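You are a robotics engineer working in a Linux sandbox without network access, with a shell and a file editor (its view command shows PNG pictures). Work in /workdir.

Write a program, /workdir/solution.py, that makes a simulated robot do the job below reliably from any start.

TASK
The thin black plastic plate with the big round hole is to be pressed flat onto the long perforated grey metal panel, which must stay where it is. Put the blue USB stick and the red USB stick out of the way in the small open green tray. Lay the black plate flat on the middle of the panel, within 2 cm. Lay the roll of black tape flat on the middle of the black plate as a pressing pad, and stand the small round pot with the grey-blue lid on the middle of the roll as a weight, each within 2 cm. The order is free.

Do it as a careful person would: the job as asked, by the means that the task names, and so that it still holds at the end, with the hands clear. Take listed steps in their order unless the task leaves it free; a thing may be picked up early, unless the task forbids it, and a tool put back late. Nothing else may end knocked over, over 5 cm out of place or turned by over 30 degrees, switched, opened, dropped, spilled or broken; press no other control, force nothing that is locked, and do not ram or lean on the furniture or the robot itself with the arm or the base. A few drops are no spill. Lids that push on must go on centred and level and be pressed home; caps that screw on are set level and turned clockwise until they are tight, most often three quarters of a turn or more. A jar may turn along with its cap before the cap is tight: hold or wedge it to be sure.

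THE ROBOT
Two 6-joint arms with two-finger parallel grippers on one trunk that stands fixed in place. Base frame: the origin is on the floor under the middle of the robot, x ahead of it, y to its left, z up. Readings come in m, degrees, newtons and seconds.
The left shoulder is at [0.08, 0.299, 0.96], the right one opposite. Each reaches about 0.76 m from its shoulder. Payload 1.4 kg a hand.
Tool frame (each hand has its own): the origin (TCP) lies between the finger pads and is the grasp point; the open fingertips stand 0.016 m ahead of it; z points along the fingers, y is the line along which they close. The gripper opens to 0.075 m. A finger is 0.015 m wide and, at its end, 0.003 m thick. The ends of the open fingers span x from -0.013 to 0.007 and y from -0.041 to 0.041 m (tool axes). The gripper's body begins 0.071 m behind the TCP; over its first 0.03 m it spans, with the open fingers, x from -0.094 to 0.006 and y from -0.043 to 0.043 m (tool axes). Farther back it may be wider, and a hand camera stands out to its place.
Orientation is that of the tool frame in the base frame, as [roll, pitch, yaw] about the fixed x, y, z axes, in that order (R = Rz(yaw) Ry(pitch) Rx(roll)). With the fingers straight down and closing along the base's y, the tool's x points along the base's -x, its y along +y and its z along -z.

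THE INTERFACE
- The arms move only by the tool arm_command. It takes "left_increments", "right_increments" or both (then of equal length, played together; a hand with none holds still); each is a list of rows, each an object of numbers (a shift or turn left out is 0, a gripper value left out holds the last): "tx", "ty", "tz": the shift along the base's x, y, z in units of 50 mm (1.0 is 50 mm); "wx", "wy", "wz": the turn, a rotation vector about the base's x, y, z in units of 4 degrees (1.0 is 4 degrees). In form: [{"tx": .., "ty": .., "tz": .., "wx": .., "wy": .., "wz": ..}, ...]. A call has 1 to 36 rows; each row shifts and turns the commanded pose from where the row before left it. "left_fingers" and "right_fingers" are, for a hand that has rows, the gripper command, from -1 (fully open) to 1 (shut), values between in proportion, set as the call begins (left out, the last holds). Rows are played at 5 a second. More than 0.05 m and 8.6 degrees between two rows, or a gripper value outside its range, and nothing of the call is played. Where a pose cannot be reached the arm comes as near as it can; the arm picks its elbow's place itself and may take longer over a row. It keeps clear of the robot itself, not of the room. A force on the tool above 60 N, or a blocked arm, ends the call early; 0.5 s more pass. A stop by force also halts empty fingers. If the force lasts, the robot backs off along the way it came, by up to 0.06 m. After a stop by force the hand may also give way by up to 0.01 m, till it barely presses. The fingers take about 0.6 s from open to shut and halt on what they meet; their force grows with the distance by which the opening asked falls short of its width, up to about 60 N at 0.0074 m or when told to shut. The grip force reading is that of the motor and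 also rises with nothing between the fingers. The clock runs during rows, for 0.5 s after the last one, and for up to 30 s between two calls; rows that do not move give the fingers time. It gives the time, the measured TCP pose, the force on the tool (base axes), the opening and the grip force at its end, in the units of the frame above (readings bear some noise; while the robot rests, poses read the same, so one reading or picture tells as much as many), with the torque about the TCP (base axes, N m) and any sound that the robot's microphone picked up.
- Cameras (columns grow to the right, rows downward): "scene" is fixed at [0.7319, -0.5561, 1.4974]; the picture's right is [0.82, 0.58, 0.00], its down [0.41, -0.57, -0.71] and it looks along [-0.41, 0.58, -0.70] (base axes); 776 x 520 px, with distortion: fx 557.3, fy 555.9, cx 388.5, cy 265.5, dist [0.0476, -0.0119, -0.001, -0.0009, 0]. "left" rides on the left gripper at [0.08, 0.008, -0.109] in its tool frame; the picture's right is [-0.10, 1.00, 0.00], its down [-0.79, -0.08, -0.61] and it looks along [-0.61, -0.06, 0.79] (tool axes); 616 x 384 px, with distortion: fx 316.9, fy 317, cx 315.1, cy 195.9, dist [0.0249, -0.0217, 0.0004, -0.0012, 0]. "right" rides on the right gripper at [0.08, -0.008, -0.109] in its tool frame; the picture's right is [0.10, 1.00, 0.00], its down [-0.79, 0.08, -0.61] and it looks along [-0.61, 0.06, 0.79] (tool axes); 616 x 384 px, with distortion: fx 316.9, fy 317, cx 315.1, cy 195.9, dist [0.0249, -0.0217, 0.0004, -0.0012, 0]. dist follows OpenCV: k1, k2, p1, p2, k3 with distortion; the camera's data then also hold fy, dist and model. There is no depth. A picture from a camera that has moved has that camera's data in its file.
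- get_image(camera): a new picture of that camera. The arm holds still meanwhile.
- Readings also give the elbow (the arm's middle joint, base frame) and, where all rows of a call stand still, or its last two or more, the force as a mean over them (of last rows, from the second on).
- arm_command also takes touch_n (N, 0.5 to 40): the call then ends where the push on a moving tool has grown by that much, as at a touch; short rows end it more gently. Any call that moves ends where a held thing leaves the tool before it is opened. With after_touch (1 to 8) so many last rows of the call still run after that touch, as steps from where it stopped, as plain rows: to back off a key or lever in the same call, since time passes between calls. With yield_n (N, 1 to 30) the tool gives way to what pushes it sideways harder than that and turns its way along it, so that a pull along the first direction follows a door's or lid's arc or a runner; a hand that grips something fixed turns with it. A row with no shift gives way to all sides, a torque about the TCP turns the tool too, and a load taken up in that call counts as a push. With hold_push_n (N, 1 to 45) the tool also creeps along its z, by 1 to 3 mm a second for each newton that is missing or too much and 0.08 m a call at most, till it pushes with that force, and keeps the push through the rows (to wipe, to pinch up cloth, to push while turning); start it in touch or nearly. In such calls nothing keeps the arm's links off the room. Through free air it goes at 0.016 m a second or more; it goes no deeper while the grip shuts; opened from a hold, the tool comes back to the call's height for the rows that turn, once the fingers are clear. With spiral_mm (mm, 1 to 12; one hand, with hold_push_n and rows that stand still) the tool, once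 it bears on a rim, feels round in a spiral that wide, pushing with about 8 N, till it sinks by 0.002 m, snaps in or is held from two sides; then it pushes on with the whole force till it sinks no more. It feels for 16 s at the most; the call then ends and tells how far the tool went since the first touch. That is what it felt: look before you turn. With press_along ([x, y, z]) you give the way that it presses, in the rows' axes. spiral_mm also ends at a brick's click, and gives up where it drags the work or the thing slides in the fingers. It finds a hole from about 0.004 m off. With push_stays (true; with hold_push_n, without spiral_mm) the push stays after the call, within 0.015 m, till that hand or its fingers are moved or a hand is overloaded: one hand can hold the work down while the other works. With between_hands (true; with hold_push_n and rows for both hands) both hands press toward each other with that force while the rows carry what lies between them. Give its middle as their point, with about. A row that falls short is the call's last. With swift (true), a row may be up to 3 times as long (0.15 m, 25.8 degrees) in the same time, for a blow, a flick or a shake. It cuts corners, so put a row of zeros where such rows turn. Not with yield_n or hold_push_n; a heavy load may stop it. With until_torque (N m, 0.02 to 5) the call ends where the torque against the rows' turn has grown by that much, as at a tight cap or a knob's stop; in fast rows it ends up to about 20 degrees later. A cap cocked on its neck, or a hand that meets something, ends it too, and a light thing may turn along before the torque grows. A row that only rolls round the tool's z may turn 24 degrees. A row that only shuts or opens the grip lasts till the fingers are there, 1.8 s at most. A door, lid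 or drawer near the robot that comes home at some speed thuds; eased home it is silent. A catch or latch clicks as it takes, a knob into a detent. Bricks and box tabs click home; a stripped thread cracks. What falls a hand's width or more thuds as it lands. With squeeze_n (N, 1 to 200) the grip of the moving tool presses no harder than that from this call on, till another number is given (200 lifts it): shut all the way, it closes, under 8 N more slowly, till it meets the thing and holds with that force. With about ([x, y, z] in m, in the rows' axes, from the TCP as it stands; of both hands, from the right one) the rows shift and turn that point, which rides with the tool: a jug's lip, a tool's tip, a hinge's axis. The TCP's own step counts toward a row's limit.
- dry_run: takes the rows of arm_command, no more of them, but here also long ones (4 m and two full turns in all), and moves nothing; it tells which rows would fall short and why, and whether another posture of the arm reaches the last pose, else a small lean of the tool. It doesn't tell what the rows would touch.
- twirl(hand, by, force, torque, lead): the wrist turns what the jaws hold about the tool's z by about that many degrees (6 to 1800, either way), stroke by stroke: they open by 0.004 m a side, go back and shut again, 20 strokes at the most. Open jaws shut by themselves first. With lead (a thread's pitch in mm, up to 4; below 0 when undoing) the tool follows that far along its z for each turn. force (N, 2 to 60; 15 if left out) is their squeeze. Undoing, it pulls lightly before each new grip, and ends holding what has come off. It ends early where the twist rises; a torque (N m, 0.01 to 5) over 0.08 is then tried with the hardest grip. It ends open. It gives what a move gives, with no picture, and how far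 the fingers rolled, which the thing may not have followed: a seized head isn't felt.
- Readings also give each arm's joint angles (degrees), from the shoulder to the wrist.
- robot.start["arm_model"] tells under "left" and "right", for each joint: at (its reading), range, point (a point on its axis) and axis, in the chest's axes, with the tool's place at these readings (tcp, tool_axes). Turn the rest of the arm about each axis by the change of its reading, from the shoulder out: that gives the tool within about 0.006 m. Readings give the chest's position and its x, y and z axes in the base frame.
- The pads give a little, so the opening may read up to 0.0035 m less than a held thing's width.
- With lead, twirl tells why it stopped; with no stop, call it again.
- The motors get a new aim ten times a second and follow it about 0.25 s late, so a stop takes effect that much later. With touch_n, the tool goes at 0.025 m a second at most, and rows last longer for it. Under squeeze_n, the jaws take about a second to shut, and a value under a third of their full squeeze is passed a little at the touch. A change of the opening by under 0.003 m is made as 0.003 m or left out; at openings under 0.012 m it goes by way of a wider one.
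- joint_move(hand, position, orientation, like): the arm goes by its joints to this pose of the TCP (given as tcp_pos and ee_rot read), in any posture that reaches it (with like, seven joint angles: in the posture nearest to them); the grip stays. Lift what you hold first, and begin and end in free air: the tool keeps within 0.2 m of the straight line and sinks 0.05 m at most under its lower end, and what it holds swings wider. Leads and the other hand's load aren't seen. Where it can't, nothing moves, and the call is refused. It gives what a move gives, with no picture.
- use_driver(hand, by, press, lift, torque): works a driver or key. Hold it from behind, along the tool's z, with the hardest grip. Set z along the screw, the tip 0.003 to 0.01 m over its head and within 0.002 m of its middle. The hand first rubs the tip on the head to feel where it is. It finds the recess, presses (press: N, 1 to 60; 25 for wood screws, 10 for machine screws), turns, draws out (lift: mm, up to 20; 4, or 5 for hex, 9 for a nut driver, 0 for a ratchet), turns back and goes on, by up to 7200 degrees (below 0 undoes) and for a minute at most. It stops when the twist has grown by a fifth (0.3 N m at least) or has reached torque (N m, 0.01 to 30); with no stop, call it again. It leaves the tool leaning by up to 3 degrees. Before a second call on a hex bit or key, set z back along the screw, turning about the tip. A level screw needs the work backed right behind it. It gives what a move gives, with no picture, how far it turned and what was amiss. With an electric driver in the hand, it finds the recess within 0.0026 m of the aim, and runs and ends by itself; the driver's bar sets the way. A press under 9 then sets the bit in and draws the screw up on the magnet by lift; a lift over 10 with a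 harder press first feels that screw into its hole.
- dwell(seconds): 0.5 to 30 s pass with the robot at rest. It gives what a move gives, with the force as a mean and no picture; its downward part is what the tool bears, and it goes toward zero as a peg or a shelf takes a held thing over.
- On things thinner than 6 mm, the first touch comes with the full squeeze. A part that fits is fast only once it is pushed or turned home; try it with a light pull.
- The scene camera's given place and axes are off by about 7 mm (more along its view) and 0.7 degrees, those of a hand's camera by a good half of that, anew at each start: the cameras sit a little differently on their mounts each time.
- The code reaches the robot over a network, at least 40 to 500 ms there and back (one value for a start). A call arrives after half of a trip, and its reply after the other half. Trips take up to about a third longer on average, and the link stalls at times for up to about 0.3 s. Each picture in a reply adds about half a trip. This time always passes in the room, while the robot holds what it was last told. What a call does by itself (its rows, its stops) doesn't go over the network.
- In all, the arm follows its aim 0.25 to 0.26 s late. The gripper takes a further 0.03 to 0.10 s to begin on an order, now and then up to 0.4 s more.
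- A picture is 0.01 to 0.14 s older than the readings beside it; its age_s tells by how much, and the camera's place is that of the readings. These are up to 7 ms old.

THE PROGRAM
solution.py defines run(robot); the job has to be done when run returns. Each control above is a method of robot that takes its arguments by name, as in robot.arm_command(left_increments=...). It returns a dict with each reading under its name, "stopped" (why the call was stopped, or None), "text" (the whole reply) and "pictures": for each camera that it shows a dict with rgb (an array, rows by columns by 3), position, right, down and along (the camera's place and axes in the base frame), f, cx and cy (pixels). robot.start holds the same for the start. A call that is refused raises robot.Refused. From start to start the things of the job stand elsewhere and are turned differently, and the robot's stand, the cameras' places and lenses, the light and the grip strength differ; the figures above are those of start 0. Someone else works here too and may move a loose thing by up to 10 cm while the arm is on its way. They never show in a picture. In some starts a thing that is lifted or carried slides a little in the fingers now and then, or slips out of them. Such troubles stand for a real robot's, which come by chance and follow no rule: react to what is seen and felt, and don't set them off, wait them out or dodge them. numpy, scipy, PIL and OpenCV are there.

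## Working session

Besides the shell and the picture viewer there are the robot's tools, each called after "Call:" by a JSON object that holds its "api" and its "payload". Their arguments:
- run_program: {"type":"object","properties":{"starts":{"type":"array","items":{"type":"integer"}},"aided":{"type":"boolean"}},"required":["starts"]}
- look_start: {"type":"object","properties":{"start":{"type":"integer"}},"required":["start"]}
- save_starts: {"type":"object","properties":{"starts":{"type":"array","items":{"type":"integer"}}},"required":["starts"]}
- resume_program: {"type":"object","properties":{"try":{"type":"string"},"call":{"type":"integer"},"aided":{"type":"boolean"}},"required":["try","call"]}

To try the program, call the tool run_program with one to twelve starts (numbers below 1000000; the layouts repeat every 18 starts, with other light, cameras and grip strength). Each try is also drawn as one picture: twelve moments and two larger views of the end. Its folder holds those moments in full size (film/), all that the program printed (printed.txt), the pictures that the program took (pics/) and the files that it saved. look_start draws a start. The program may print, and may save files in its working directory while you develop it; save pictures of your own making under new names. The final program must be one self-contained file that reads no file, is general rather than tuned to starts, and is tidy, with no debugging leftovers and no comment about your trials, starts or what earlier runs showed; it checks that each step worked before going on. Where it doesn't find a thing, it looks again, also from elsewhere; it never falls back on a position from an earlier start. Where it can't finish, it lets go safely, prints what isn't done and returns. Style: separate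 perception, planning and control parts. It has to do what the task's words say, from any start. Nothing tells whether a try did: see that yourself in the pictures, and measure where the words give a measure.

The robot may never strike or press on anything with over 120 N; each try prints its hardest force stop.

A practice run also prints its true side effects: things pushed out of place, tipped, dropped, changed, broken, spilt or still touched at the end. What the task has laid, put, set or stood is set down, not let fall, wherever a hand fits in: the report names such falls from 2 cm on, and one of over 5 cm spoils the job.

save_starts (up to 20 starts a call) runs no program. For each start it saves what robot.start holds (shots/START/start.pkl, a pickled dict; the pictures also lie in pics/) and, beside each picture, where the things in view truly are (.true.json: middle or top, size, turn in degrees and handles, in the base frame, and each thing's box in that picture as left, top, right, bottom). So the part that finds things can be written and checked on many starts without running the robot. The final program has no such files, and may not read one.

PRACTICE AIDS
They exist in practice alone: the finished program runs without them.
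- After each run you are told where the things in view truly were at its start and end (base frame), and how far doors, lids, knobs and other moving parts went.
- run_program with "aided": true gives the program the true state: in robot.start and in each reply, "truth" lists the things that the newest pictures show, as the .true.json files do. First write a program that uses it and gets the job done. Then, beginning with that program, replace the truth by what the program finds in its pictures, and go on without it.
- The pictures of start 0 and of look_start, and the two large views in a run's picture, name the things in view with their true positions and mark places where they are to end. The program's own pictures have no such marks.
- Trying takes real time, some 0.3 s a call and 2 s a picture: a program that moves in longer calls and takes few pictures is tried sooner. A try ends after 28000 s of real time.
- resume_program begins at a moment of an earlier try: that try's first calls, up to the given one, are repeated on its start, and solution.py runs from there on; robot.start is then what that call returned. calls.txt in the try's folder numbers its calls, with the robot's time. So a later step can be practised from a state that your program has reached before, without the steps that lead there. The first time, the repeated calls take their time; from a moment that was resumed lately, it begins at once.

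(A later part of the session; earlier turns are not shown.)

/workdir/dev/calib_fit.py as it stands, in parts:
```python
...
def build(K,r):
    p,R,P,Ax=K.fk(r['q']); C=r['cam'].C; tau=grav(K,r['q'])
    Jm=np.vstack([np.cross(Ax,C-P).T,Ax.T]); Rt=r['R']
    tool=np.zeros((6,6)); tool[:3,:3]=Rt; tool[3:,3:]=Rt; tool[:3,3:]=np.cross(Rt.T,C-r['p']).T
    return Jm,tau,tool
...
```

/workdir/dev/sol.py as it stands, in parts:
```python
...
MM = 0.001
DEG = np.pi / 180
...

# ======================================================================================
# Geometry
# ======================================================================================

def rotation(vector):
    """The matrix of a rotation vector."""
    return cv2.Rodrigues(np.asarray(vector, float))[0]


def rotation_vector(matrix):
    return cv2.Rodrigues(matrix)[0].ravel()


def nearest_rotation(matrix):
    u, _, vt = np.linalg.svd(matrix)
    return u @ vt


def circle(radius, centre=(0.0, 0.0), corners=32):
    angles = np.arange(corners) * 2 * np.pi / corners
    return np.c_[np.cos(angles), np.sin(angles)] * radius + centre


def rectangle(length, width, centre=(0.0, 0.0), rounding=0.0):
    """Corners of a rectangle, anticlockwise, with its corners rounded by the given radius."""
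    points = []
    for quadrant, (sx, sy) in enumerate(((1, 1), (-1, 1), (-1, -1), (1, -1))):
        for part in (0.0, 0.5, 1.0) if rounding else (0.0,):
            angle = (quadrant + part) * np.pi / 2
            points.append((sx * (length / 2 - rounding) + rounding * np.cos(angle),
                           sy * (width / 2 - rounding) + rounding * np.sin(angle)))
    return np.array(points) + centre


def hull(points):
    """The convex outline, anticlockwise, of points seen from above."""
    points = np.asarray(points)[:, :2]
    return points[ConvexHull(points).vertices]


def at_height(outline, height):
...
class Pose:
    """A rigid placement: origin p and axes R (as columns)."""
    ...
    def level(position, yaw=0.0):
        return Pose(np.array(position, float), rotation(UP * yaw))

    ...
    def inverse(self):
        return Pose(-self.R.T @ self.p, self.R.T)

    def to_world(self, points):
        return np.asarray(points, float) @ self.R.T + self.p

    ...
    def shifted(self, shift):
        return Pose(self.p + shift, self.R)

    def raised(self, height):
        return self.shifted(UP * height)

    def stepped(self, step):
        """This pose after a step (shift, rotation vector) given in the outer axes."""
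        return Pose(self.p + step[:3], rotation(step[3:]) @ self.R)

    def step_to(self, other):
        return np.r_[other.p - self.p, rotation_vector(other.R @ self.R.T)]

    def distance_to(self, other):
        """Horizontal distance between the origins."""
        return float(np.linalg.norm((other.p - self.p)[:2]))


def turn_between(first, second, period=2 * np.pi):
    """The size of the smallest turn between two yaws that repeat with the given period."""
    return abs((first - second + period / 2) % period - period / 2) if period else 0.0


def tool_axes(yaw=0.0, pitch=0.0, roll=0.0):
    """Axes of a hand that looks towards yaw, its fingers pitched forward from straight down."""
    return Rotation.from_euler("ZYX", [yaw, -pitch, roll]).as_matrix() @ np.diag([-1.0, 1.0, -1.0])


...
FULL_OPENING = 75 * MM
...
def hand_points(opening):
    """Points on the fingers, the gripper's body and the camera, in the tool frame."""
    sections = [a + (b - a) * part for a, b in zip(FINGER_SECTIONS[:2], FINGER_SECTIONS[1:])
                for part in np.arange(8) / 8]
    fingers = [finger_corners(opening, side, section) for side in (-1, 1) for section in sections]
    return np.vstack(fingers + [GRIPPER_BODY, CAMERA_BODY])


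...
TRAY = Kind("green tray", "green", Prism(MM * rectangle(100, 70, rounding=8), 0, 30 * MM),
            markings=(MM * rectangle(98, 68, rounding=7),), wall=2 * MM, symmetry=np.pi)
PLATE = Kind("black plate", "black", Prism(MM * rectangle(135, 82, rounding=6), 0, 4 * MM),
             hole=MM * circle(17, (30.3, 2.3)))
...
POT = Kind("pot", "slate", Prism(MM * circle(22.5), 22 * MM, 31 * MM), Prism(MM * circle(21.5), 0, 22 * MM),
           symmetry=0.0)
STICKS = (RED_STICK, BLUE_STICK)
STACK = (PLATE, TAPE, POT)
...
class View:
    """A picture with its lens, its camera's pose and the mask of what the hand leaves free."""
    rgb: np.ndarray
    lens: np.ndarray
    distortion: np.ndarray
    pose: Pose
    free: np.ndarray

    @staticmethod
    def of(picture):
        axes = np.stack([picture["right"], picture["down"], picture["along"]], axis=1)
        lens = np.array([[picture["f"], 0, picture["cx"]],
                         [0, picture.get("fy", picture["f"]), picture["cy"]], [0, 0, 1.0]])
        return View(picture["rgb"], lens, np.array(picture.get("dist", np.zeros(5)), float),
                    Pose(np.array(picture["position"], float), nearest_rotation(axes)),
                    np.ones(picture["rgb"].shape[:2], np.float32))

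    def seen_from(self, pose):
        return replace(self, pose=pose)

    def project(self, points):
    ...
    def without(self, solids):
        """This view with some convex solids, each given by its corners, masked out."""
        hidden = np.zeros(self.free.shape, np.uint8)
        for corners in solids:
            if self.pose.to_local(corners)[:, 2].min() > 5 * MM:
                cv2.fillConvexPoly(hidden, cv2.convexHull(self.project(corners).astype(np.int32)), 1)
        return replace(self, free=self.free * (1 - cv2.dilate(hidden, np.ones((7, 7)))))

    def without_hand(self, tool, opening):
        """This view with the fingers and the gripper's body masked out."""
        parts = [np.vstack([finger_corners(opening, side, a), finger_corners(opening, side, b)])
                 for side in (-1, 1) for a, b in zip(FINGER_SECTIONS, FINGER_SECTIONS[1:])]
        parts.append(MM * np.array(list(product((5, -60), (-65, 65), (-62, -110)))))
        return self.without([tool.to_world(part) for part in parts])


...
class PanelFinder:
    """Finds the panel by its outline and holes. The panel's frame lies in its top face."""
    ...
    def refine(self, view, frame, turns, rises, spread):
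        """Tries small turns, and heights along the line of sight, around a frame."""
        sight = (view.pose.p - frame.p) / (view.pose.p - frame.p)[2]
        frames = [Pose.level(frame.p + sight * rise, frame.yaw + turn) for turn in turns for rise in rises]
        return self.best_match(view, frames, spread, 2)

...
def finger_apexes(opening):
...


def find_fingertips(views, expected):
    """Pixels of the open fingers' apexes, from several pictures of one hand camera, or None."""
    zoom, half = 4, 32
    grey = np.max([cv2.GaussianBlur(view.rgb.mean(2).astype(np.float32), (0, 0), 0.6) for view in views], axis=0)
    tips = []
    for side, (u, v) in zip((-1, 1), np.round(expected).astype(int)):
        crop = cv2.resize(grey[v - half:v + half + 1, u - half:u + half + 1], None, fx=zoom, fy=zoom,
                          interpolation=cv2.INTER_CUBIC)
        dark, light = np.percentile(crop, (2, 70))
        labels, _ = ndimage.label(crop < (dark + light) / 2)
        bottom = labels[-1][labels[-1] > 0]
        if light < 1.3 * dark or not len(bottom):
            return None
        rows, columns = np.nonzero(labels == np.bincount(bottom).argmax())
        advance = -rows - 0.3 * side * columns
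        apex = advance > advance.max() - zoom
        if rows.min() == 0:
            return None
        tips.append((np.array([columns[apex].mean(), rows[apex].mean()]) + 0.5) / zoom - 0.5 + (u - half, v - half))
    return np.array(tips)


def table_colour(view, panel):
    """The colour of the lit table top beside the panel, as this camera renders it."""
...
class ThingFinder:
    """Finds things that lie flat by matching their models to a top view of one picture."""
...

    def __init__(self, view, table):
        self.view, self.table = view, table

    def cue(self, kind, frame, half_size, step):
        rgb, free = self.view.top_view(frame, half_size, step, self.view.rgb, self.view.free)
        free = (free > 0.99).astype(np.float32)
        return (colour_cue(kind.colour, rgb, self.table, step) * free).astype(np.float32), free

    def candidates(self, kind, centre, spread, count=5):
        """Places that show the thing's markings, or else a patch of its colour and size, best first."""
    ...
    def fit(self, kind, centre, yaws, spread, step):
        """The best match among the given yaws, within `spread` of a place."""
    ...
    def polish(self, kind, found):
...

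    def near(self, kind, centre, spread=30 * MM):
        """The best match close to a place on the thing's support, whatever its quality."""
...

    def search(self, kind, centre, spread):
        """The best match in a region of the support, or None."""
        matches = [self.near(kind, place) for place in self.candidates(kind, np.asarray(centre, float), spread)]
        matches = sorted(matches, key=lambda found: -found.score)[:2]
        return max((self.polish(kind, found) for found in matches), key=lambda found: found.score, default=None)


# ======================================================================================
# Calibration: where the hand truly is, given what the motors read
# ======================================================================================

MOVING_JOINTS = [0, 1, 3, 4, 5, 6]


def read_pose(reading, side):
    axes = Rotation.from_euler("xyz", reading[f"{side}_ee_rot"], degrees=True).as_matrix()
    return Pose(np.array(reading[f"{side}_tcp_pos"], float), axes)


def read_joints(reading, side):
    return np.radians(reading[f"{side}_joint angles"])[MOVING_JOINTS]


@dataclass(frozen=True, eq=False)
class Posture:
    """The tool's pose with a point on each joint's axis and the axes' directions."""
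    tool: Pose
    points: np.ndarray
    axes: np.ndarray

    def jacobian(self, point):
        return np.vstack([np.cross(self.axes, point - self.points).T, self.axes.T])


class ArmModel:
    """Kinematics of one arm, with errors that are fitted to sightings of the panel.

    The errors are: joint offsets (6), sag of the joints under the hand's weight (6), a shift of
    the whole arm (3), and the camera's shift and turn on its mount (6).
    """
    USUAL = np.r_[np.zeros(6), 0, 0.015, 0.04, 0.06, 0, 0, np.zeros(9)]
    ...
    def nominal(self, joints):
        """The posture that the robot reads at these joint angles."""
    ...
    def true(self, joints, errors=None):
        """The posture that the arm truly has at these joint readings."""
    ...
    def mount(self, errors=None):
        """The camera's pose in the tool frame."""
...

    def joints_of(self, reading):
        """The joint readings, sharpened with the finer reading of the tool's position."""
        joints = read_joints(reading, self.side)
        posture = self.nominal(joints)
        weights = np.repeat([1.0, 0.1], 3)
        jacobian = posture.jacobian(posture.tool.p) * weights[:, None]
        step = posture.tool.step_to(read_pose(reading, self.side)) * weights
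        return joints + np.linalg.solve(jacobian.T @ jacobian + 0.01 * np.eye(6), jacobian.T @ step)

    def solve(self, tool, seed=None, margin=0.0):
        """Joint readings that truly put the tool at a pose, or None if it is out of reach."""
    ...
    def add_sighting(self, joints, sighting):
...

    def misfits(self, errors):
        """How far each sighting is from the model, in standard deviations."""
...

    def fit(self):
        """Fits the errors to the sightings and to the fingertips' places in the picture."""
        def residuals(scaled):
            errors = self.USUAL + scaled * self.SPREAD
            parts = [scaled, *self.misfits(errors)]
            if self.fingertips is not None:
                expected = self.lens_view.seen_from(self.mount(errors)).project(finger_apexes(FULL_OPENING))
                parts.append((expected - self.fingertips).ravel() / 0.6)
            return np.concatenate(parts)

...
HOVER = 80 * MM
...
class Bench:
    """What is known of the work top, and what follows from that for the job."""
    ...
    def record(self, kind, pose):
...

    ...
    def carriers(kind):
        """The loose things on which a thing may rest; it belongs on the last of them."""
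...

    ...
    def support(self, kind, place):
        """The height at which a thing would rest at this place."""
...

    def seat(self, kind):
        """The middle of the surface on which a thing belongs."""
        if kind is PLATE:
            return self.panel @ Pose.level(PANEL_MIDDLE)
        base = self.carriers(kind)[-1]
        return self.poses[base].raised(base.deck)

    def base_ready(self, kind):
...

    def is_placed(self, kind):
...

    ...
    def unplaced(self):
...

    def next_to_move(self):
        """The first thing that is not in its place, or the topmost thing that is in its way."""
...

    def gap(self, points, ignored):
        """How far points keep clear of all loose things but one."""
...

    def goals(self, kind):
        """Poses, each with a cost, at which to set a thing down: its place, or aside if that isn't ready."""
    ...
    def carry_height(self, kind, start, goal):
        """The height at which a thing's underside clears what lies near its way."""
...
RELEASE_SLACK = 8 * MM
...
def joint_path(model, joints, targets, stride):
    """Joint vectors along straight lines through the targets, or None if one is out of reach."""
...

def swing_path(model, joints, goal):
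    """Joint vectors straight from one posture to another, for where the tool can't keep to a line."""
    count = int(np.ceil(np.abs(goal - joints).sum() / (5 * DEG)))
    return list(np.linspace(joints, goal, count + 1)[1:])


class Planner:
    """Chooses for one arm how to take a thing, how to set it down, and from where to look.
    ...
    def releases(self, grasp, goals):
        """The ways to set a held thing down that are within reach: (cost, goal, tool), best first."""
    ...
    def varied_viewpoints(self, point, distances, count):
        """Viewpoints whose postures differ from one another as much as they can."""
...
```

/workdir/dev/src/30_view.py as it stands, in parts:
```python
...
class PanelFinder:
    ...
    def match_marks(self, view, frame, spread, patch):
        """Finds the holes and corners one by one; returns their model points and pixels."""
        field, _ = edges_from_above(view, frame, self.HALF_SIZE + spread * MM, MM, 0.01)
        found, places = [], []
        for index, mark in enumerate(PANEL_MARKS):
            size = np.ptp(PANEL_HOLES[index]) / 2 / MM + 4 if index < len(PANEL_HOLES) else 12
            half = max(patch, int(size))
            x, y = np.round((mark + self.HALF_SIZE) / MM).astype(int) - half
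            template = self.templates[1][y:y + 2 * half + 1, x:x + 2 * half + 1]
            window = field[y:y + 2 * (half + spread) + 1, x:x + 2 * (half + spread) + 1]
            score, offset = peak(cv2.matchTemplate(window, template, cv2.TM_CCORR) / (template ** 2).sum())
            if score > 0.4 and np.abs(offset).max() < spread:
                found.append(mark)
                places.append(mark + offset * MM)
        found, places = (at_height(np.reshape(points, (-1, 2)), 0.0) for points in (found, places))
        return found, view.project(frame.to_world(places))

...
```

```bash
cd /workdir/dev && python3 - <<'E'
s=open('src/30_view.py').read()
s=s.replace('''    """A picture with its lens, its camera's pose and the mask of what the hand leaves free."""''','''    """A picture with its lens, its camera's pose, a mask of what isn't hidden, and the table's colour."""''')
s=s.replace("    free: np.ndarray\n","    free: np.ndarray\n    table: np.ndarray = None\n")
open('src/30_view.py','w').write(s)

s=open('src/35_find.py').read()
s=s.replace('''    def __init__(self, view, table):
        self.view, self.table = view, table
''','''    def __init__(self, view):
        self.view = view
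''').replace("rgb, self.table, step","rgb, self.view.table, step")
old=s[s.index('    def search(self, kind, centre'):]
new='''    def search(self, kind, centre, spread):
        """The two best matches in a region of the support."""
        matches = [self.near(kind, place) for place in self.candidates(kind, np.asarray(centre, float), spread)]
        return sorted(matches, key=lambda found: -found.score)[:2]


class Spotter:
    """Finds the things of the job in calibrated views, each at the height of what it rests on."""
    REGION = (0.3, 0.65)
    GOOD_SCORE, FAIR_SCORE = 0.66, 0.55

    def __init__(self, bench):
        self.bench = bench

    def finder(self, view, kind):
        riders = self.bench.riders(kind, self.bench.poses[kind]) if kind in self.bench.poses else ()
        return ThingFinder(view.without([self.bench.poses[rider].to_world(rider.corners) for rider in riders]))

    def grounded(self, finder, kind, found):
        """A match moved along its line of sight onto its support, and polished there."""
        sight = finder.view.pose.p - found.pose.raised(kind.height).p
        rise = self.bench.support(kind, found.pose.p) - found.pose.p[2]
        return finder.polish(kind, replace(found, pose=found.pose.shifted(sight / sight[2] * rise)))

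    def confirm(self, view, kind):
        """The thing's pose if it shows, at least in part, close to where it is believed to be."""
        finder, pose = self.finder(view, kind), self.bench.poses[kind]
        turns = np.arange(-3, 4) * 6 * DEG if kind.symmetry else np.zeros(1)
        found = self.grounded(finder, kind, finder.fit(kind, pose.p, pose.yaw + turns, 16 * MM, 1.6 * MM))
        return found.pose if found.score > self.FAIR_SCORE and found.visible > 0.45 else None

    def search(self, view, kind):
        """The thing's pose if it shows well anywhere on the work top."""
        finder, middle = self.finder(view, kind), self.bench.panel.p
        matches = finder.search(kind, [*middle[:2], self.bench.table], self.REGION)
        for carrier in self.bench.carriers(kind):
            if carrier in self.bench.poses:
                matches += finder.search(kind, self.bench.poses[carrier].raised(carrier.deck).p, carrier.radius)
        matches = [self.grounded(finder, kind, found) for found in matches if found.score > 0.35]
        matches = [found for found in matches if found.score > self.GOOD_SCORE and found.visible > 0.75]
        return max(matches, key=lambda found: found.score).pose if matches else None
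'''
s=s.replace(old,new)
open('src/35_find.py','w').write(s)

open('src/70_control.py','w').write('''

# ======================================================================================
# Control
# ======================================================================================

class Trouble(Exception):
    """A step did not work out; the message says what was noticed."""


class Arm:
    """Moves one hand in the calibrated frame, works its fingers and takes its pictures."""
    ROW_KEYS = ("tx", "ty", "tz", "wx", "wy", "wz")
    ROW_UNITS = np.repeat([50 * MM, 4 * DEG], 3)
    MAX_ROWS = 34
    FRICTION_LEAD = np.array([0.12, 0.28, 0.26, 0.18, 0.2, 0.2]) * DEG

    def __init__(self, robot, side):
        self.robot, self.side = robot, side
        self.model = ArmModel(robot.start, side)
        self.rest = Pose(np.array([0.3, 0.33 if side == "left" else -0.33, 1.0]), tool_axes())
        self.lead = np.zeros(6)
        self.overdrive = 0.0
        self.table_colour = None
        self.held = None
        self.note(robot.start)

    def note(self, reading):
        self.joints = self.model.joints_of(reading)
        self.opening = reading[f"{self.side}_opening"]

    @property
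    def tool(self):
        return self.model.true(self.joints).tool

    def send(self, rows, **options):
        reading = self.robot.arm_command(**{f"{self.side}_increments": rows}, **options)
        self.note(reading)
        if reading["stopped"]:
            raise Trouble(f"the {self.side} arm was stopped: {reading['stopped']}")

    def play(self, path):
        """Plays joint vectors as rows, each joint led by its friction."""
        for first in range(0, len(path), self.MAX_ROWS):
            previous, rows = self.joints, []
            aim, self.overdrive = self.model.nominal(previous + self.lead).tool.raised(-self.overdrive), 0.0
            for joints in path[first:first + self.MAX_ROWS]:
                change = joints - previous
                self.lead = np.where(np.abs(change) > 0.05 * DEG, self.FRICTION_LEAD * np.sign(change), self.lead)
                following = self.model.nominal(joints + self.lead).tool
                rows.append(dict(zip(self.ROW_KEYS, (aim.step_to(following) / self.ROW_UNITS).tolist())))
                previous, aim = joints, following
            self.send(rows + [{}])

    def move(self, *targets, stride=15 * MM):
        """Moves along straight lines."""
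        path = joint_path(self.model, self.joints, targets, stride)
        if path is None:
            raise Trouble(f"the {self.side} arm cannot reach a pose")
        self.play(path)

    def travel(self, target):
        """Moves well above the table to a pose, along a line if it can and else by the joints."""
        path = joint_path(self.model, self.joints, [target], 30 * MM)
        if path is None:
            goal = self.model.solve(target)
            if goal is None:
                raise Trouble(f"the {self.side} arm cannot reach a pose")
            path = swing_path(self.joints, goal)
        self.play(path)

    def settle(self, target, tolerance=1.2 * MM):
        """Corrects what friction has left of the way to a pose in free air."""
        for _ in range(4):
            miss = self.tool.step_to(target)
            if np.linalg.norm(miss[:3]) < tolerance and np.linalg.norm(miss[3:]) < 1.5 * DEG:
                return
            self.move(target)

    def sink(self, target, step, give):
        """Steps down to a pose; returns True early if something holds the soft arm back by `give`."""
        lag = 0.0
        while (height := self.tool.p[2] - target.p[2]) > 1.5 * MM:
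            aim = target.raised(max(height - step, 0.0))
            self.move(aim, stride=6 * MM)
            lag = max(lag + self.tool.p[2] - aim.p[2], 0.0)
            if lag > give:
                self.overdrive = lag
                return True
        return False

    def descend(self, target):
        """Comes straight down to a pose at which nothing should be in the way."""
        if self.sink(target, 12 * MM, 11 * MM):
            raise Trouble(f"the {self.side} hand met something on its way down")

    def touch_down(self, target, depth):
        """Comes down gently till it rests on something, at most `depth` below a pose; returns whether it does."""
        return self.sink(target.raised(-depth), 3 * MM, 4.5 * MM)

    def set_opening(self, opening):
        if abs(opening - self.opening) > 2 * MM:
            self.send([{}] * 3, **{f"{self.side}_fingers": float(np.clip(1 - 2 * opening / FULL_OPENING, -1, 1))})

    def grip(self, squeeze):
        self.send([{}] * 7, squeeze_n=squeeze, **{f"{self.side}_fingers": 1.0})

    def holds(self, width):
        return -5 * MM < self.opening - width < 4 * MM

    def snapshot(self):
        return self.robot.get_image(camera=self.side)["pictures"][self.side], self.joints, self.opening

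    def view_of(self, picture, joints, opening):
        tool = self.model.true(joints).tool
        view = replace(View.of(picture), pose=tool @ self.model.mount(), table=self.table_colour)
        return view.without_hand(tool, opening)

    def view(self):
        """A new picture, with the hand and what it holds masked out."""
        view = self.view_of(*self.snapshot())
        if self.held:
            view = view.without([(self.tool @ self.held.tool.inverse()).to_world(self.held.kind.corners)])
        return view
''')
s=open('src/60_plan.py').read()
s=s.replace("def swing_path(model, joints, goal)","def swing_path(joints, goal)")
open('src/60_plan.py','w').write(s)

open('src/80_job.py','w').write('''

# ======================================================================================
# The job
# ======================================================================================

class Job:
    """Calibrates the arms, then moves one thing after another, looking before and after each move."""
    WORK_AREA, TABLE_HEIGHTS = (0.45, 0.05), (0.68, 0.72, 0.76)
    SIGHTINGS = 6
    MAX_MOVES = 22

    def __init__(self, robot):
        self.robot = robot
        self.arms = [Arm(robot, "left"), Arm(robot, "right")]
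        self.panel_finder = PanelFinder()
        self.bench = self.spotter = self.scene = None

    def run(self):
        self.bench = Bench(self.find_panel())
        self.spotter = Spotter(self.bench)
        views = [view for arm in self.arms for view in self.calibrate(arm)]
        self.survey(views)
        for _ in range(self.MAX_MOVES):
            try:
                for kind in (TRAY, *STICKS, *STACK):
                    if kind not in self.bench.poses:
                        self.locate(kind)
                if not self.bench.unplaced():
                    self.review()
                    if not self.bench.unplaced():
                        return
                self.transfer(self.bench.next_to_move())
            except Trouble as trouble:
                print(f"Trying again: {trouble}.")
                self.recover()

    # ---- Sharing the space ----

    def park(self, arm):
        if np.linalg.norm(arm.tool.p - arm.rest.p) > 30 * MM:
            arm.travel(arm.rest)

    def make_room_for(self, arm):
        for other in self.arms:
            if other is not arm:
                self.park(other)

    def arms_by_distance(self, point):
        return sorted(self.arms, key=lambda arm: np.linalg.norm(point - arm.model.points[1]))

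    # ---- Looking ----

    def scene_view(self):
        view = View.of(self.robot.get_image(camera="scene")["pictures"]["scene"])
        return view if self.scene is None else replace(self.scene, rgb=view.rgb)

    def first_views(self):
        """Uncalibrated views of the work area, from more and more places."""
        yield View.of(self.robot.start["pictures"]["scene"])
        for arm in self.arms:
            yield arm.view_of(self.robot.start["pictures"][arm.side], arm.joints, arm.opening)
        for arm in self.arms:
            self.park(arm)
        yield self.scene_view()
        for arm, (x, y) in product(self.arms, ((0.36, 0.1), (0.42, 0.0), (0.36, 0.25))):
            self.make_room_for(arm)
            arm.travel(Pose(np.array([x, y * np.sign(arm.rest.p[1]), 0.97]), tool_axes(pitch=10 * DEG)))
            yield arm.view()

    def find_panel(self):
        for view in self.first_views():
            _, panel = self.panel_finder.search(view, self.WORK_AREA, self.TABLE_HEIGHTS)
            if self.panel_finder.sight(view, panel, rough=False):
                return panel
        raise Trouble("the panel was not found")

    def calibrate(self, arm):
        """Fits an arm's model to pictures of the panel from several postures; returns those views."""
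        model, panel, shots = arm.model, self.bench.panel, []
        self.make_room_for(arm)
        for tool in Planner(self.bench, model).varied_viewpoints(panel.p, (0.36, 0.3, 0.24), 2 * self.SIGHTINGS):
            arm.travel(tool)
            shots.append(arm.snapshot())
            sighting = self.panel_finder.sight(arm.view_of(*shots[-1]), panel, rough=len(model.sightings) < 3)
            if sighting:
                model.add_sighting(arm.joints, sighting)
                model.fit()
            if len(model.sightings) == self.SIGHTINGS:
                break
        if len(model.sightings) < 3:
            raise Trouble(f"the {arm.side} camera did not see the panel well enough")
        views = [arm.view_of(*shot) for shot in shots]
        model.fingertips = find_fingertips(views, model.expected_fingertips())
        model.fit()
        arm.table_colour = np.median([table_colour(view, panel) for view in views], axis=0)
        return [arm.view_of(*shot) for shot in shots]

    def survey(self, views):
        """Looks for all things in the views at hand and in one of the scene camera."""
        scene = self.scene_view()
        sighting = self.panel_finder.sight(scene, self.bench.panel, rough=True)
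        scene = scene.seen_from(sighting.camera) if sighting else scene
        self.scene = replace(scene, table=table_colour(scene, self.bench.panel))
        for kind, view in product((TRAY, *STACK, *STICKS), [self.scene, *views]):
            if kind not in self.bench.poses and (pose := self.spotter.search(view, kind)):
                self.bench.record(kind, pose)

    def views_of(self, point, distances, count):
        """Fresh views of a place, by the nearer arm if it can look there."""
        for arm in self.arms_by_distance(point):
            tools = Planner(self.bench, arm.model).varied_viewpoints(point, distances, count)
            for tool in tools:
                self.make_room_for(arm)
                arm.travel(tool)
                yield arm.view()
            if tools:
                return

    def views_all_round(self, point):
        """Fresh views of a place, if one is given, and then of the whole work top."""
        if point is not None:
            yield from self.views_of(point, (0.3, 0.24), 2)
        for arm in self.arms:
            self.park(arm)
        yield self.scene_view()
        for x, y in product((0.0, 0.1, -0.1), (0.3, -0.3, 0.0, 0.45, -0.45)):
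            yield from self.views_of(self.bench.panel.p + [x, y, 0], (0.36, 0.3), 1)

    def spot(self, view, kind):
        """Looks for a thing in a view, first where it is believed to be; returns whether it showed."""
        pose = kind in self.bench.poses and self.spotter.confirm(view, kind) or self.spotter.search(view, kind)
        if pose:
            self.bench.record(kind, pose)
        return bool(pose)

    def locate(self, kind):
        """Finds a thing by looking from one place after another."""
        known = self.bench.poses.get(kind)
        if not any(self.spot(view, kind) for view in self.views_all_round(known and known.p)):
            self.bench.poses.pop(kind, None)
            raise Trouble(f"the {kind.name} was not found")

    def check(self, view, *kinds):
        """Measures things anew in a view, and from elsewhere if it doesn't show them."""
        for kind in kinds:
            if not self.spot(view, kind):
                self.locate(kind)

    def check_panel(self, view):
        score, panel = self.panel_finder.refine(view, self.bench.panel, np.arange(-3, 4) * DEG, [0.0], 30 * MM)
        if score > 0.3:
            self.bench.panel = panel

    def review(self):
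        """Looks at the finished stack and into the tray once more."""
        for view in self.views_of(self.bench.panel.p, (0.26, 0.3), 1):
            self.check_panel(view)
            self.check(view, POT, PLATE)
        for view in self.views_of(self.bench.poses[TRAY].p, (0.22, 0.26), 1):
            self.check(view, TRAY, *STICKS)

    # ---- Handling ----

    def choose_grasp(self, kind):
        for arm in self.arms_by_distance(self.bench.poses[kind].p + [0, 0, 0]):
            grasp, _ = Planner(self.bench, arm.model).grasp(kind)
            if grasp:
                return arm, grasp
        raise Trouble(f"no hand can bring the {kind.name} to its place")

    def hover_over(self, kind):
        """Brings a hand over a thing till its camera shows that it lies as planned; returns arm and grasp."""
        for _ in range(4):
            arm, grasp = self.choose_grasp(kind)
            planned = self.bench.poses[kind]
            self.make_room_for(arm)
            arm.travel((planned @ grasp.tool).raised(HOVER))
            arm.set_opening(grasp.hold.width + grasp.hold.slack)
            if not self.spot(arm.view(), kind):
                self.locate(kind)
            elif self.bench.lies_as(kind, planned, 10 * MM):
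                return arm, grasp
        raise Trouble(f"the {kind.name} was not where it had been seen")

    def pick_up(self, kind):
        """Grips a thing and returns the arm that holds it."""
        arm, grasp = self.hover_over(kind)
        seen = self.bench.poses[kind]
        above = (seen @ grasp.tool).raised(kind.height + 10 * MM)
        arm.settle((seen @ grasp.tool).raised(HOVER), 4 * MM)
        arm.descend(above)
        if not self.spot(arm.view(), kind) or not self.bench.lies_as(kind, seen, 8 * MM):
            raise Trouble(f"the {kind.name} is no longer under the hand")
        tool = self.bench.poses[kind] @ grasp.tool
        arm.settle(tool.raised(kind.height + 6 * MM))
        arm.descend(tool.raised(6 * MM))
        if not arm.touch_down(tool, grasp.hold.tip_height + 7 * MM) or arm.tool.p[2] > tool.p[2] + 5 * MM:
            raise Trouble(f"the fingers did not come down beside the {kind.name}")
        if grasp.hold.tip_height:
            arm.move(arm.tool.raised(grasp.hold.tip_height))
        arm.grip(grasp.hold.squeeze)
        if not arm.holds(grasp.hold.width):
            raise Trouble(f"the fingers missed the {kind.name}")
        arm.held = grasp
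        return arm

    def carry(self, arm, goal, tool, short_by=0.0):
        """Lifts the held thing just clear of what is on its way and brings it over a goal, or nearly."""
        kind = arm.held.kind
        start = arm.tool @ arm.held.tool.inverse()
        height = self.bench.carry_height(kind, start, goal)
        lifted, over = arm.tool.raised(max(height - start.p[2], 0.0)), tool.raised(height - goal.p[2])
        arm.settle(lifted, 4 * MM)
        share = max(1 - short_by / max(start.distance_to(goal), MM), 0.0)
        arm.move(lifted.stepped(lifted.step_to(over) * share))
        if not arm.holds(arm.held.hold.width):
            raise Trouble(f"the {kind.name} slipped from the fingers")
        return over

    def choose_release(self, arm):
        kind = arm.held.kind
        for _, goal, tool in Planner(self.bench, arm.model).releases(arm.held, self.bench.goals(kind)):
            return goal, tool
        raise Trouble(f"the {arm.side} hand cannot set the {kind.name} down")

    def let_go(self, arm):
        """Opens the fingers and takes the hand straight up."""
        grasp, arm.held = arm.held, None
        self.bench.record(grasp.kind, self.bench.resting(grasp.kind, arm.tool @ grasp.tool.inverse()))
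        arm.set_opening(grasp.hold.width + min(grasp.hold.slack, RELEASE_SLACK if grasp.kind in STICKS else np.inf))
        arm.move(arm.tool.raised(HOVER))

    def put_down(self, arm):
        """Sets the held thing down at its goal, having looked at what it is to rest on."""
        kind = arm.held.kind
        self.carry(arm, *self.choose_release(arm), short_by=0.0 if kind in STICKS else 90 * MM)
        view = arm.view()
        if kind is PLATE:
            self.check_panel(view)
        elif self.bench.base_ready(kind):
            base = self.bench.carriers(kind)[-1]
            if not (self.spot(view, base) or self.spot(self.scene_view(), base)):
                print(f"The {base.name} does not show from here.")
        goal, tool = self.choose_release(arm)
        arm.settle(self.carry(arm, goal, tool))
        arm.descend(tool.raised(7 * MM))
        if not arm.touch_down(tool, 30 * MM):
            raise Trouble(f"nothing bore the {kind.name} where it was to go")
        self.let_go(arm)

    def transfer(self, kind):
        arm = self.pick_up(kind)
        self.put_down(arm)
        view = arm.view()
        if kind is PLATE:
            self.check_panel(view)
        self.check(view, *((TRAY, kind) if kind in STICKS else (kind,)))
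        print(f"The {kind.name} is {'in its place' if self.bench.is_placed(kind) else 'not yet in its place'}.")

    def recover(self):
        """Leaves both hands empty and well above the table."""
        for arm in self.arms:
            if arm.held and arm.holds(arm.held.hold.width):
                origin = self.bench.poses[arm.held.kind]
                tool = origin @ arm.held.tool
                arm.settle(self.carry(arm, origin, tool), 4 * MM)
                arm.touch_down(tool, 10 * MM)
                self.let_go(arm)
            elif arm.held:
                self.bench.record(arm.held.kind, self.bench.resting(arm.held.kind, arm.tool @ arm.held.tool.inverse()))
                arm.held = None
            rise = self.bench.table + 0.1 - arm.tool.p[2]
            if rise > 10 * MM:
                arm.set_opening(min(arm.opening + RELEASE_SLACK, FULL_OPENING))
                arm.move(arm.tool.raised(rise))

    def finish(self):
        """Takes the hands clear and says what is left undone."""
        if self.bench:
            self.recover()
        for arm in self.arms:
            self.park(arm)
        undone = self.bench.unplaced() if self.bench else STICKS + STACK
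        print("Not in place: " + ", ".join(kind.name for kind in undone) if undone else "The job is done.")


def run(robot):
    job = Job(robot)
    try:
        job.run()
    except (Trouble, robot.Refused) as trouble:
        print(f"Giving up: {trouble}.")
    job.finish()
''')
s=open('src/60_plan.py').read()
s=s.replace('''    def seat(self, kind):''','''    def resting(self, kind, pose):
        """A pose brought level onto the thing's support."""
        return Pose.level([*pose.p[:2], self.support(kind, pose.p)], pose.yaw if kind.symmetry else 0.0)

    def lies_as(self, kind, pose, tolerance):
        """Whether no part of a thing is farther than the tolerance from where a pose would have it."""
        return np.abs(self.poses[kind].to_world(kind.corners) - pose.to_world(kind.corners)).max() < tolerance

    def seat(self, kind):''')
open('src/60_plan.py','w').write(s)
s=open('src/50_calib.py').read()
s=s.replace('''                expected = self.lens_view.seen_from(self.mount(errors)).project(finger_apexes(FULL_OPENING))
                parts.append((expected - self.fingertips).ravel() / 0.6)
''','''                parts.append((self.expected_fingertips(errors) - self.fingertips).ravel() / 0.6)
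''')
s=s.replace('''    def joints_of(''','''    def expected_fingertips(self, errors=None):
        return self.lens_view.seen_from(self.mount(errors)).project(finger_apexes(FULL_OPENING))

    def joints_of(''')
open('src/50_calib.py','w').write(s)
s=open('src/30_view.py').read()
s=s.replace('''    return np.array(tips)
''','''    offsets = np.array(tips) - expected
    return np.array(tips) if np.abs(offsets).max() < 24 and np.abs(offsets[0] - offsets[1]).max() < 9 else None
''')
open('src/30_view.py','w').write(s)
E
sh build.sh
cat > debug.py <<'E'

# ---------------- development logging ----------------
import time as _time, pickle as _pickle
np.set_printoptions(precision=1,suppress=True,linewidth=200)
_S=dict(robot=None,job=None,truth={},n=0,clock=0,views=[])
_NAMES={'black fan cover':'plate','keyboard backing plate':'panel','insulating tape':'tape','thermal paste pot':'pot','green sorting tray':'tray','paste pot lid':'lid'}
def _log(*a): print(f"[{_S['n']:3d} {_S['clock']:5.0f}s]",*a)
def _take(r):
    if 'clock' in r: _S['clock']=r['clock']
    for t in r.get('truth',[]) or []:
        if 'centre' in t: _S['truth'].setdefault('all',[]); 
    if r.get('truth'): _S['last_truth']=[t for t in r['truth'] if 'centre' in t]
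class _Proxy:
    def __init__(s,r): s._r=r; s.start=r.start; s.Refused=r.Refused; _take(r.start)
    def __getattr__(s,k):
        f=getattr(s._r,k)
        def g(**kw):
            r=f(**kw); _S['n']+=1; _take(r); _S['last']=r
            if k=='arm_command':
                extra=[l for l in r['text'].split('\n') if any(w in l.lower() for w in ('sound','short','heard','thud','click'))]
                if extra or r['stopped']: _log('   TEXT',r['stopped'],extra)
            return r
        return g
def _wrap(cls,name,after=None,before=None):
    f=getattr(cls,name)
    def g(self,*a,**k):
        if before: before(self,*a,**k)
        r=f(self,*a,**k)
        if after: after(self,r,*a,**k)
        return r
    setattr(cls,name,g)
def _p(pose): return f"({pose.p[0]*1000:.1f},{pose.p[1]*1000:.1f},{pose.p[2]*1000:.1f} {pose.yaw/DEG:.0f})"
def _true(kind):
    T=_S.get('last_truth'); b=_S['job'].bench
    if not T or 'panel0' not in _S: return None
    name={'red USB stick':'usb stick','blue USB stick':'usb stick','green tray':'green sorting tray','black plate':'black fan cover','tape roll':'insulating tape','pot':'thermal paste pot'}[kind.name]
    return [(_S['to_mine']@Pose.level(t['centre'],t.get('yaw',0)*DEG),t.get('tilt',0)) for t in T if t['name']==name]
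def _grounded(self,r,finder,kind,found):
    T=_true(kind); e=''
    if T:
        t,tilt=min(T,key=lambda t:t[0].distance_to(r.pose)); e=f"err {(r.pose.p-t.p)[:2]*1000} yaw {turn_between(r.pose.yaw,t.yaw,kind.symmetry)/DEG:.0f} tilt {tilt}"
    if r.score>0.4 or _S.get('confirm'): _log(f"    {'confirm' if _S.get('confirm') else 'search'} {kind.name} {_p(r.pose)} col {r.colour:.2f} edge {r.edges:.2f} vis {r.visible:.2f}",e)
_wrap(Spotter,'grounded',_grounded)
_wrap(Spotter,'confirm',lambda *a:_S.update(confirm=False),lambda *a:_S.update(confirm=True))
def _panel(self,r):
    _log('panel',_p(r))
    for t in self.robot.start.get('truth',[]):
        if t['name']=='keyboard backing plate' and 'centre' in t:
            _S['panel0']=Pose.level([*t['centre'][:2],t['foot_top_z'][1]],t['yaw']*DEG); _S['to_mine']=r@_S['panel0'].inverse(); _log('true panel',_p(_S['panel0'])); break
_wrap(Job,'find_panel',_panel)
_wrap(PanelFinder,'sight',lambda s,r,v,p,rough: r is None and _log('    no sighting'))
_wrap(PanelFinder,'refine',lambda s,r,v,f,t,ri,sp: len(ri)==1 and _log(f'    panel score {r[0]:.2f}',_p(r[1])))
_wrap(Job,'calibrate',lambda s,r,arm:_log('calibrated',arm.side,len(r),'misfit',np.linalg.norm(arm.model.misfits(arm.model.errors),axis=1),'tips',arm.model.fingertips is not None and (arm.model.fingertips-arm.model.expected_fingertips()).ravel(),'off',arm.model.errors[:6]/DEG,arm.model.errors[12:18]*1000,arm.table_colour))
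_wrap(Job,'choose_grasp',lambda s,r,k:_log('GRASP',k.name,r[0].side,f"yaw {(r[1].yaw+s.bench.poses[k].yaw)/DEG:.0f} pitch {r[1].pitch/DEG:.0f}",_p(s.bench.poses[k])))
_wrap(Job,'choose_release',lambda s,r,arm:_log('  release',_p(r[0]),f"pitch {np.arccos(-r[1].R[2,2])/DEG:.0f} gap {1000*s.bench.gap(r[0].to_world(arm.held.kind.corners),arm.held.kind):.0f}"))
_wrap(Arm,'touch_down',lambda s,r,t,d:_log('  touch',r,'miss',(s.tool.p-t.p)*1000,f'over {s.overdrive*1000:.1f}',_S['last'].get(s.side+'_ft_force')))
_wrap(Arm,'grip',lambda s,r,q:_log(f'  grip {s.opening*1000:.1f}',_S['last'].get(s.side+'_grip_force'),f"tip z {1000*(s.tool.to_world(hand_points(s.opening))[:,2].min()-_S['job'].bench.table):.1f}"))
_wrap(Job,'locate',None,lambda s,k:_log('LOCATE',k.name))
_wrap(Job,'review',None,lambda s:_log('REVIEW'))
_wrap(Job,'let_go',None,lambda s,arm:_log(f'  let go, opening {arm.opening*1000:.1f}'))
_wrap(Job,'__init__',lambda s,r,robot:_S.update(job=s))
def _keep(s,r):
    _S['views'].append((_S['n'],s.side,replace(r,rgb=None,free=np.packbits(r.free>0.5)),dict(_S['job'].bench.poses) if _S['job'].bench else {},_S['job'].bench and _S['job'].bench.panel))
_wrap(Arm,'view',_keep)
_run=run
def run(robot):
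    t=_time.process_time()
    try: _run(_Proxy(robot))
    finally:
        _log(f'cpu {_time.process_time()-t:.0f}s')
        _pickle.dump([(n,side,(v.lens,v.distortion,v.pose.p,v.pose.R,v.free,v.table),{k.name:(p.p,p.R) for k,p in P.items()},pan and (pan.p,pan.R)) for n,side,v,P,pan in _S['views']],open('views.pkl','wb'))
E
cat > dev.sh <<'E'
sh /workdir/dev/build.sh; cat /workdir/dev/sol.py /workdir/dev/debug.py > /workdir/solution.py; python3 -c "import sys; sys.path.insert(0,'/workdir'); import solution"
E
sh dev.sh
```

```text
(no output)
```

Call:
{"api": "run_program", "payload": {"starts": [0], "aided": true}}

```text
start 0: the program crashed; ended at 0 s after 0 calls; force stops 0; side effects: none; picture: runs/007_start0/film.png
truly, at the start (base frame, m): usb stick middle [0.517, 0.194, 0.728], turned 90.0 degrees; green sorting tray top [0.589, 0.445, 0.723], turned -133.0 degrees; usb stick middle [0.426, 0.234, 0.728], turned 90.0 degrees; black fan cover middle [0.362, 0.401, 0.723], turned 90.0 degrees; keyboard backing plate middle [0.45, 0.083, 0.722], turned 90.0 degrees; insulating tape middle [0.359, -0.243, 0.731], turned -26.0 degrees; thermal paste pot middle [0.458, -0.286, 0.734], turned 90.0 degrees; broken white clip middle [0.444, -0.041, 0.725], turned 100.0 degrees; paste spreader middle [0.415, 0.524, 0.724], turned 165.0 degrees; paste pot lid middle [0.458, -0.286, 0.748], turned 90.0 degrees; green sorting tray middle [0.589, 0.445, 0.736], turned -133.0 degrees; black brush middle [0.416, 0.634, 0.728], turned 172.0 degrees
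truly, at the end (base frame, m): usb stick middle [0.517, 0.194, 0.728], turned 90.0 degrees; green sorting tray top [0.589, 0.445, 0.723], turned -133.0 degrees; usb stick middle [0.426, 0.234, 0.728], turned 90.0 degrees; black fan cover middle [0.362, 0.401, 0.723], turned 90.0 degrees; keyboard backing plate middle [0.45, 0.083, 0.722], turned 90.0 degrees; insulating tape middle [0.359, -0.243, 0.731], turned -26.0 degrees; thermal paste pot middle [0.458, -0.286, 0.734], turned 90.0 degrees; broken white clip middle [0.444, -0.041, 0.725], turned 100.0 degrees; paste spreader middle [0.415, 0.524, 0.724], turned 165.0 degrees; paste pot lid middle [0.458, -0.286, 0.748], turned 90.0 degrees; green sorting tray middle [0.589, 0.445, 0.736], turned -133.0 degrees; black brush middle [0.416, 0.634, 0.728], turned 172.0 degrees
[  0     0s] cpu 3s
Traceback (most recent call last):
  File "solution.py", line 1596, in run
    try: _run(_Proxy(robot))
         ~~~~^^^^^^^^^^^^^^^
  File "solution.py", line 1525, in run
    job.run()
    ~~~~~~~^^
  File "solution.py", line 1254, in run
    self.bench = Bench(self.find_panel())
                       ~~~~~~~~~~~~~~~^^
  File "solution.py", line 1556, in g
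    r=f(self,*a,**k)
  File "solution.py", line 1308, in find_panel
    if self.panel_finder.sight(view, panel, rough=False):
       ~~~~~~~~~~~~~~~~~~~~~~~^^^^^^^^^^^^^^^^^^^^^^^^^^
  File "solution.py", line 1556, in g
    r=f(self,*a,**k)
  File "solution.py", line 437, in sight
    marks, pixels = self.match_marks(view.seen_from(camera), frame, spread, patch)
                    ~~~~~~~~~~~~~~~~^^^^^^^^^^^^^^^^^^^^^^^^^^^^^^^^^^^^^^^^^^^^^^
  File "solution.py", line 421, in match_marks
    score, offset = peak(cv2.matchTemplate(window, template, cv2.TM_CCORR) / (template ** 2).sum())
                         ~~~~~~~~~~~~~~~~~^^^^^^^^^^^^^^^^^^^^^^^^^^^^^^^^
cv2.error: OpenCV(4.12.0) /io/opencv/modules/imgproc/src/templmatch.cpp:587: error: (-215:Assertion failed) corr.rows <= img.rows + templ.rows - 1 && corr.cols <= img.cols + templ.cols - 1 in function 'crossCorr'
```

```bash
cd /workdir/dev && grep -n "np.ptp(PANEL_HOLES" src/30_view.py && sed -i 's/np.ptp(PANEL_HOLES\[index\]) \/ 2 \/ MM + 4/np.ptp(PANEL_HOLES[index] - mark) \/ 2 \/ MM + 4/' src/30_view.py && grep -n "np.ptp(PANEL_HOLES" src/30_view.py && sh dev.sh && wc -l src/*.py debug.py
```

```text
155:            size = np.ptp(PANEL_HOLES[index]) / 2 / MM + 4 if index < len(PANEL_HOLES) else 12
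155:            size = np.ptp(PANEL_HOLES[index] - mark) / 2 / MM + 4 if index < len(PANEL_HOLES) else 12
  122 src/10_head.py
   52 src/20_models.py
   87 src/25_kinds.py
  220 src/30_view.py
  176 src/35_find.py
  150 src/50_calib.py
  303 src/60_plan.py
  124 src/70_control.py
  294 src/80_job.py
   71 debug.py
 1599 total
```

Call:
{"api": "run_program", "payload": {"starts": [0], "aided": true}}

```text
start 0: the program ran to its end; ended at 645 s after 377 calls; force stops 0; side effects: none; picture: runs/008_start0/film.png
truly, at the start (base frame, m): usb stick middle [0.517, 0.194, 0.728], turned 90.0 degrees; green sorting tray top [0.589, 0.445, 0.723], turned -133.0 degrees; usb stick middle [0.426, 0.234, 0.728], turned 90.0 degrees; black fan cover middle [0.362, 0.401, 0.723], turned 90.0 degrees; keyboard backing plate middle [0.45, 0.083, 0.722], turned 90.0 degrees; insulating tape middle [0.359, -0.243, 0.731], turned -26.0 degrees; thermal paste pot middle [0.458, -0.286, 0.734], turned 90.0 degrees; broken white clip middle [0.444, -0.041, 0.725], turned 100.0 degrees; paste spreader middle [0.415, 0.524, 0.724], turned 165.0 degrees; paste pot lid middle [0.458, -0.286, 0.748], turned 90.0 degrees; green sorting tray middle [0.589, 0.445, 0.736], turned -133.0 degrees; black brush middle [0.416, 0.634, 0.728], turned 172.0 degrees
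truly, at the end (base frame, m): usb stick middle [0.605, 0.462, 0.73], turned 167.0 degrees; green sorting tray top [0.589, 0.445, 0.723], turned -133.0 degrees; usb stick middle [0.576, 0.434, 0.73], turned 177.0 degrees; black fan cover middle [0.447, 0.078, 0.725], turned 90.0 degrees; keyboard backing plate middle [0.452, 0.084, 0.722], turned 89.0 degrees; insulating tape middle [0.434, 0.068, 0.737], turned -65.0 degrees; thermal paste pot middle [0.448, 0.071, 0.759], turned 90.0 degrees; paste spreader middle [0.415, 0.524, 0.724], turned 165.0 degrees; paste pot lid middle [0.448, 0.071, 0.773], turned 90.0 degrees; white connector middle [0.675, -0.261, 0.919], turned 131.0 degrees; green sorting tray middle [0.589, 0.445, 0.736], turned -133.0 degrees; broken white clip middle [0.444, -0.04, 0.725], turned 100.0 degrees; power jack lead middle [0.712, -0.344, 0.917]; black brush middle [0.416, 0.634, 0.728], turned 172.0 degrees; alcohol spray trigger middle [0.594, 0.644, 0.902], turned to -0.0 degrees (shut 0.0, open 20.0)
truly, parts that move: laptop lid turns from 0 (shut) to 125 (open) degrees: -0 at the start, -0 to -0 on the way, -0 at the end; top middle drawer unit drawer slides from 0 (shut) to 455 (open) mm: 0 at the start, 0 to 0 on the way, 0 at the end; alcohol spray trigger turns from 0 (shut) to 20 (open) degrees: -0 at the start, -0 to -0 on the way, -0 at the end
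.00 vis 1.00 err [-1.5 -1.2] yaw 0 tilt 0
[312   540s]   touch True miss [ 1.3 -0.6 -3.1] over 6.7 [2.9, -1.1, 4.3]
[314   545s]   grip 46.0 16.2 tip z 27.0
[314   545s]   release (458.7,75.5,751.0 80) pitch 15 gap 0
[318   549s]     confirm tape roll (469.4,91.9,732.0 0) col -0.01 edge 0.35 vis 0.46 err [15.5  8.8] yaw 0 tilt 0
[319   549s]     confirm tape roll (452.1,82.7,732.0 0) col 0.15 edge 0.38 vis 0.28 err [-1.9 -0.3] yaw 0 tilt 0
The tape roll does not show from here.
[319   549s]   release (458.7,75.5,751.0 80) pitch 15 gap 0
[329   566s]   touch True miss [ 1.2 -0.6 -2. ] over 6.1 [-2.2, 1.7, 2.0]
[329   566s]   let go, opening 46.0
[332   571s]     confirm pot (452.9,66.2,751.0 0) col 0.76 edge 0.88 vis 1.00 err [-0.  -1.9] yaw 0 tilt 0
The pot is not yet in its place.
[332   571s] GRASP pot left yaw 60 pitch 20 (452.9,66.2,751.0 0)
[334   577s]     confirm pot (453.8,69.1,751.0 0) col 0.86 edge 1.03 vis 1.00 err [0.8 1.1] yaw 0 tilt 0
[340   585s]     confirm pot (453.5,68.2,751.0 0) col 0.88 edge 1.05 vis 1.00 err [0.6 0.2] yaw 0 tilt 0
[349   598s]   touch True miss [ 0.4 -0.6 -2.3] over 6.4 [1.8, -0.7, 5.0]
[351   603s]   grip 45.2 17.4 tip z 27.5
[351   603s]   release (458.7,75.5,751.0 -110) pitch 20 gap 0
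[355   607s]     confirm tape roll (447.0,75.2,732.0 0) col 0.16 edge 0.45 vis 0.31 err [1.  0.1] yaw 0 tilt 0
[356   607s]     confirm tape roll (472.2,78.2,732.0 0) col 0.09 edge 0.18 vis 0.45 err [26.3  3.2] yaw 0 tilt 0
The tape roll does not show from here.
[356   607s]   release (458.7,75.5,751.0 -110) pitch 20 gap 0
[369   630s]   touch True miss [ 1.4  0.  -2.3] over 5.8 [-2.3, 1.4, 3.9]
[369   630s]   let go, opening 44.9
[372   634s]     confirm pot (452.7,69.1,751.0 0) col 0.78 edge 0.92 vis 1.00 err [ 0.8 -1.9] yaw 0 tilt 0
The pot is in its place.
[372   634s] REVIEW
[374   637s]     panel score 0.51 (455.6,82.9,728.0 89)
[374   637s]     confirm pot (451.6,69.0,751.0 0) col 0.83 edge 0.95 vis 1.00 err [-0.3 -2.1] yaw 0 tilt 0
[374   637s]     confirm black plate (449.9,77.0,728.0 89) col 0.78 edge 1.20 vis 0.67 err [-1.  -1.1] yaw 1 tilt 0
[376   641s]     confirm green tray (595.0,447.5,726.0 47) col 0.76 edge 1.08 vis 0.95 err [2.1 2.4] yaw 0 tilt 0
[376   641s]     confirm red USB stick (585.4,436.5,728.0 176) col 0.82 edge 0.87 vis 1.00 err [5.4 2.4] yaw 1 tilt 0
[376   641s]     confirm blue USB stick (614.1,465.4,728.0 167) col 0.81 edge 0.89 vis 1.00 err [5.2 3.3] yaw 0 tilt 0
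The job is done.
[377   645s] cpu 25s
```

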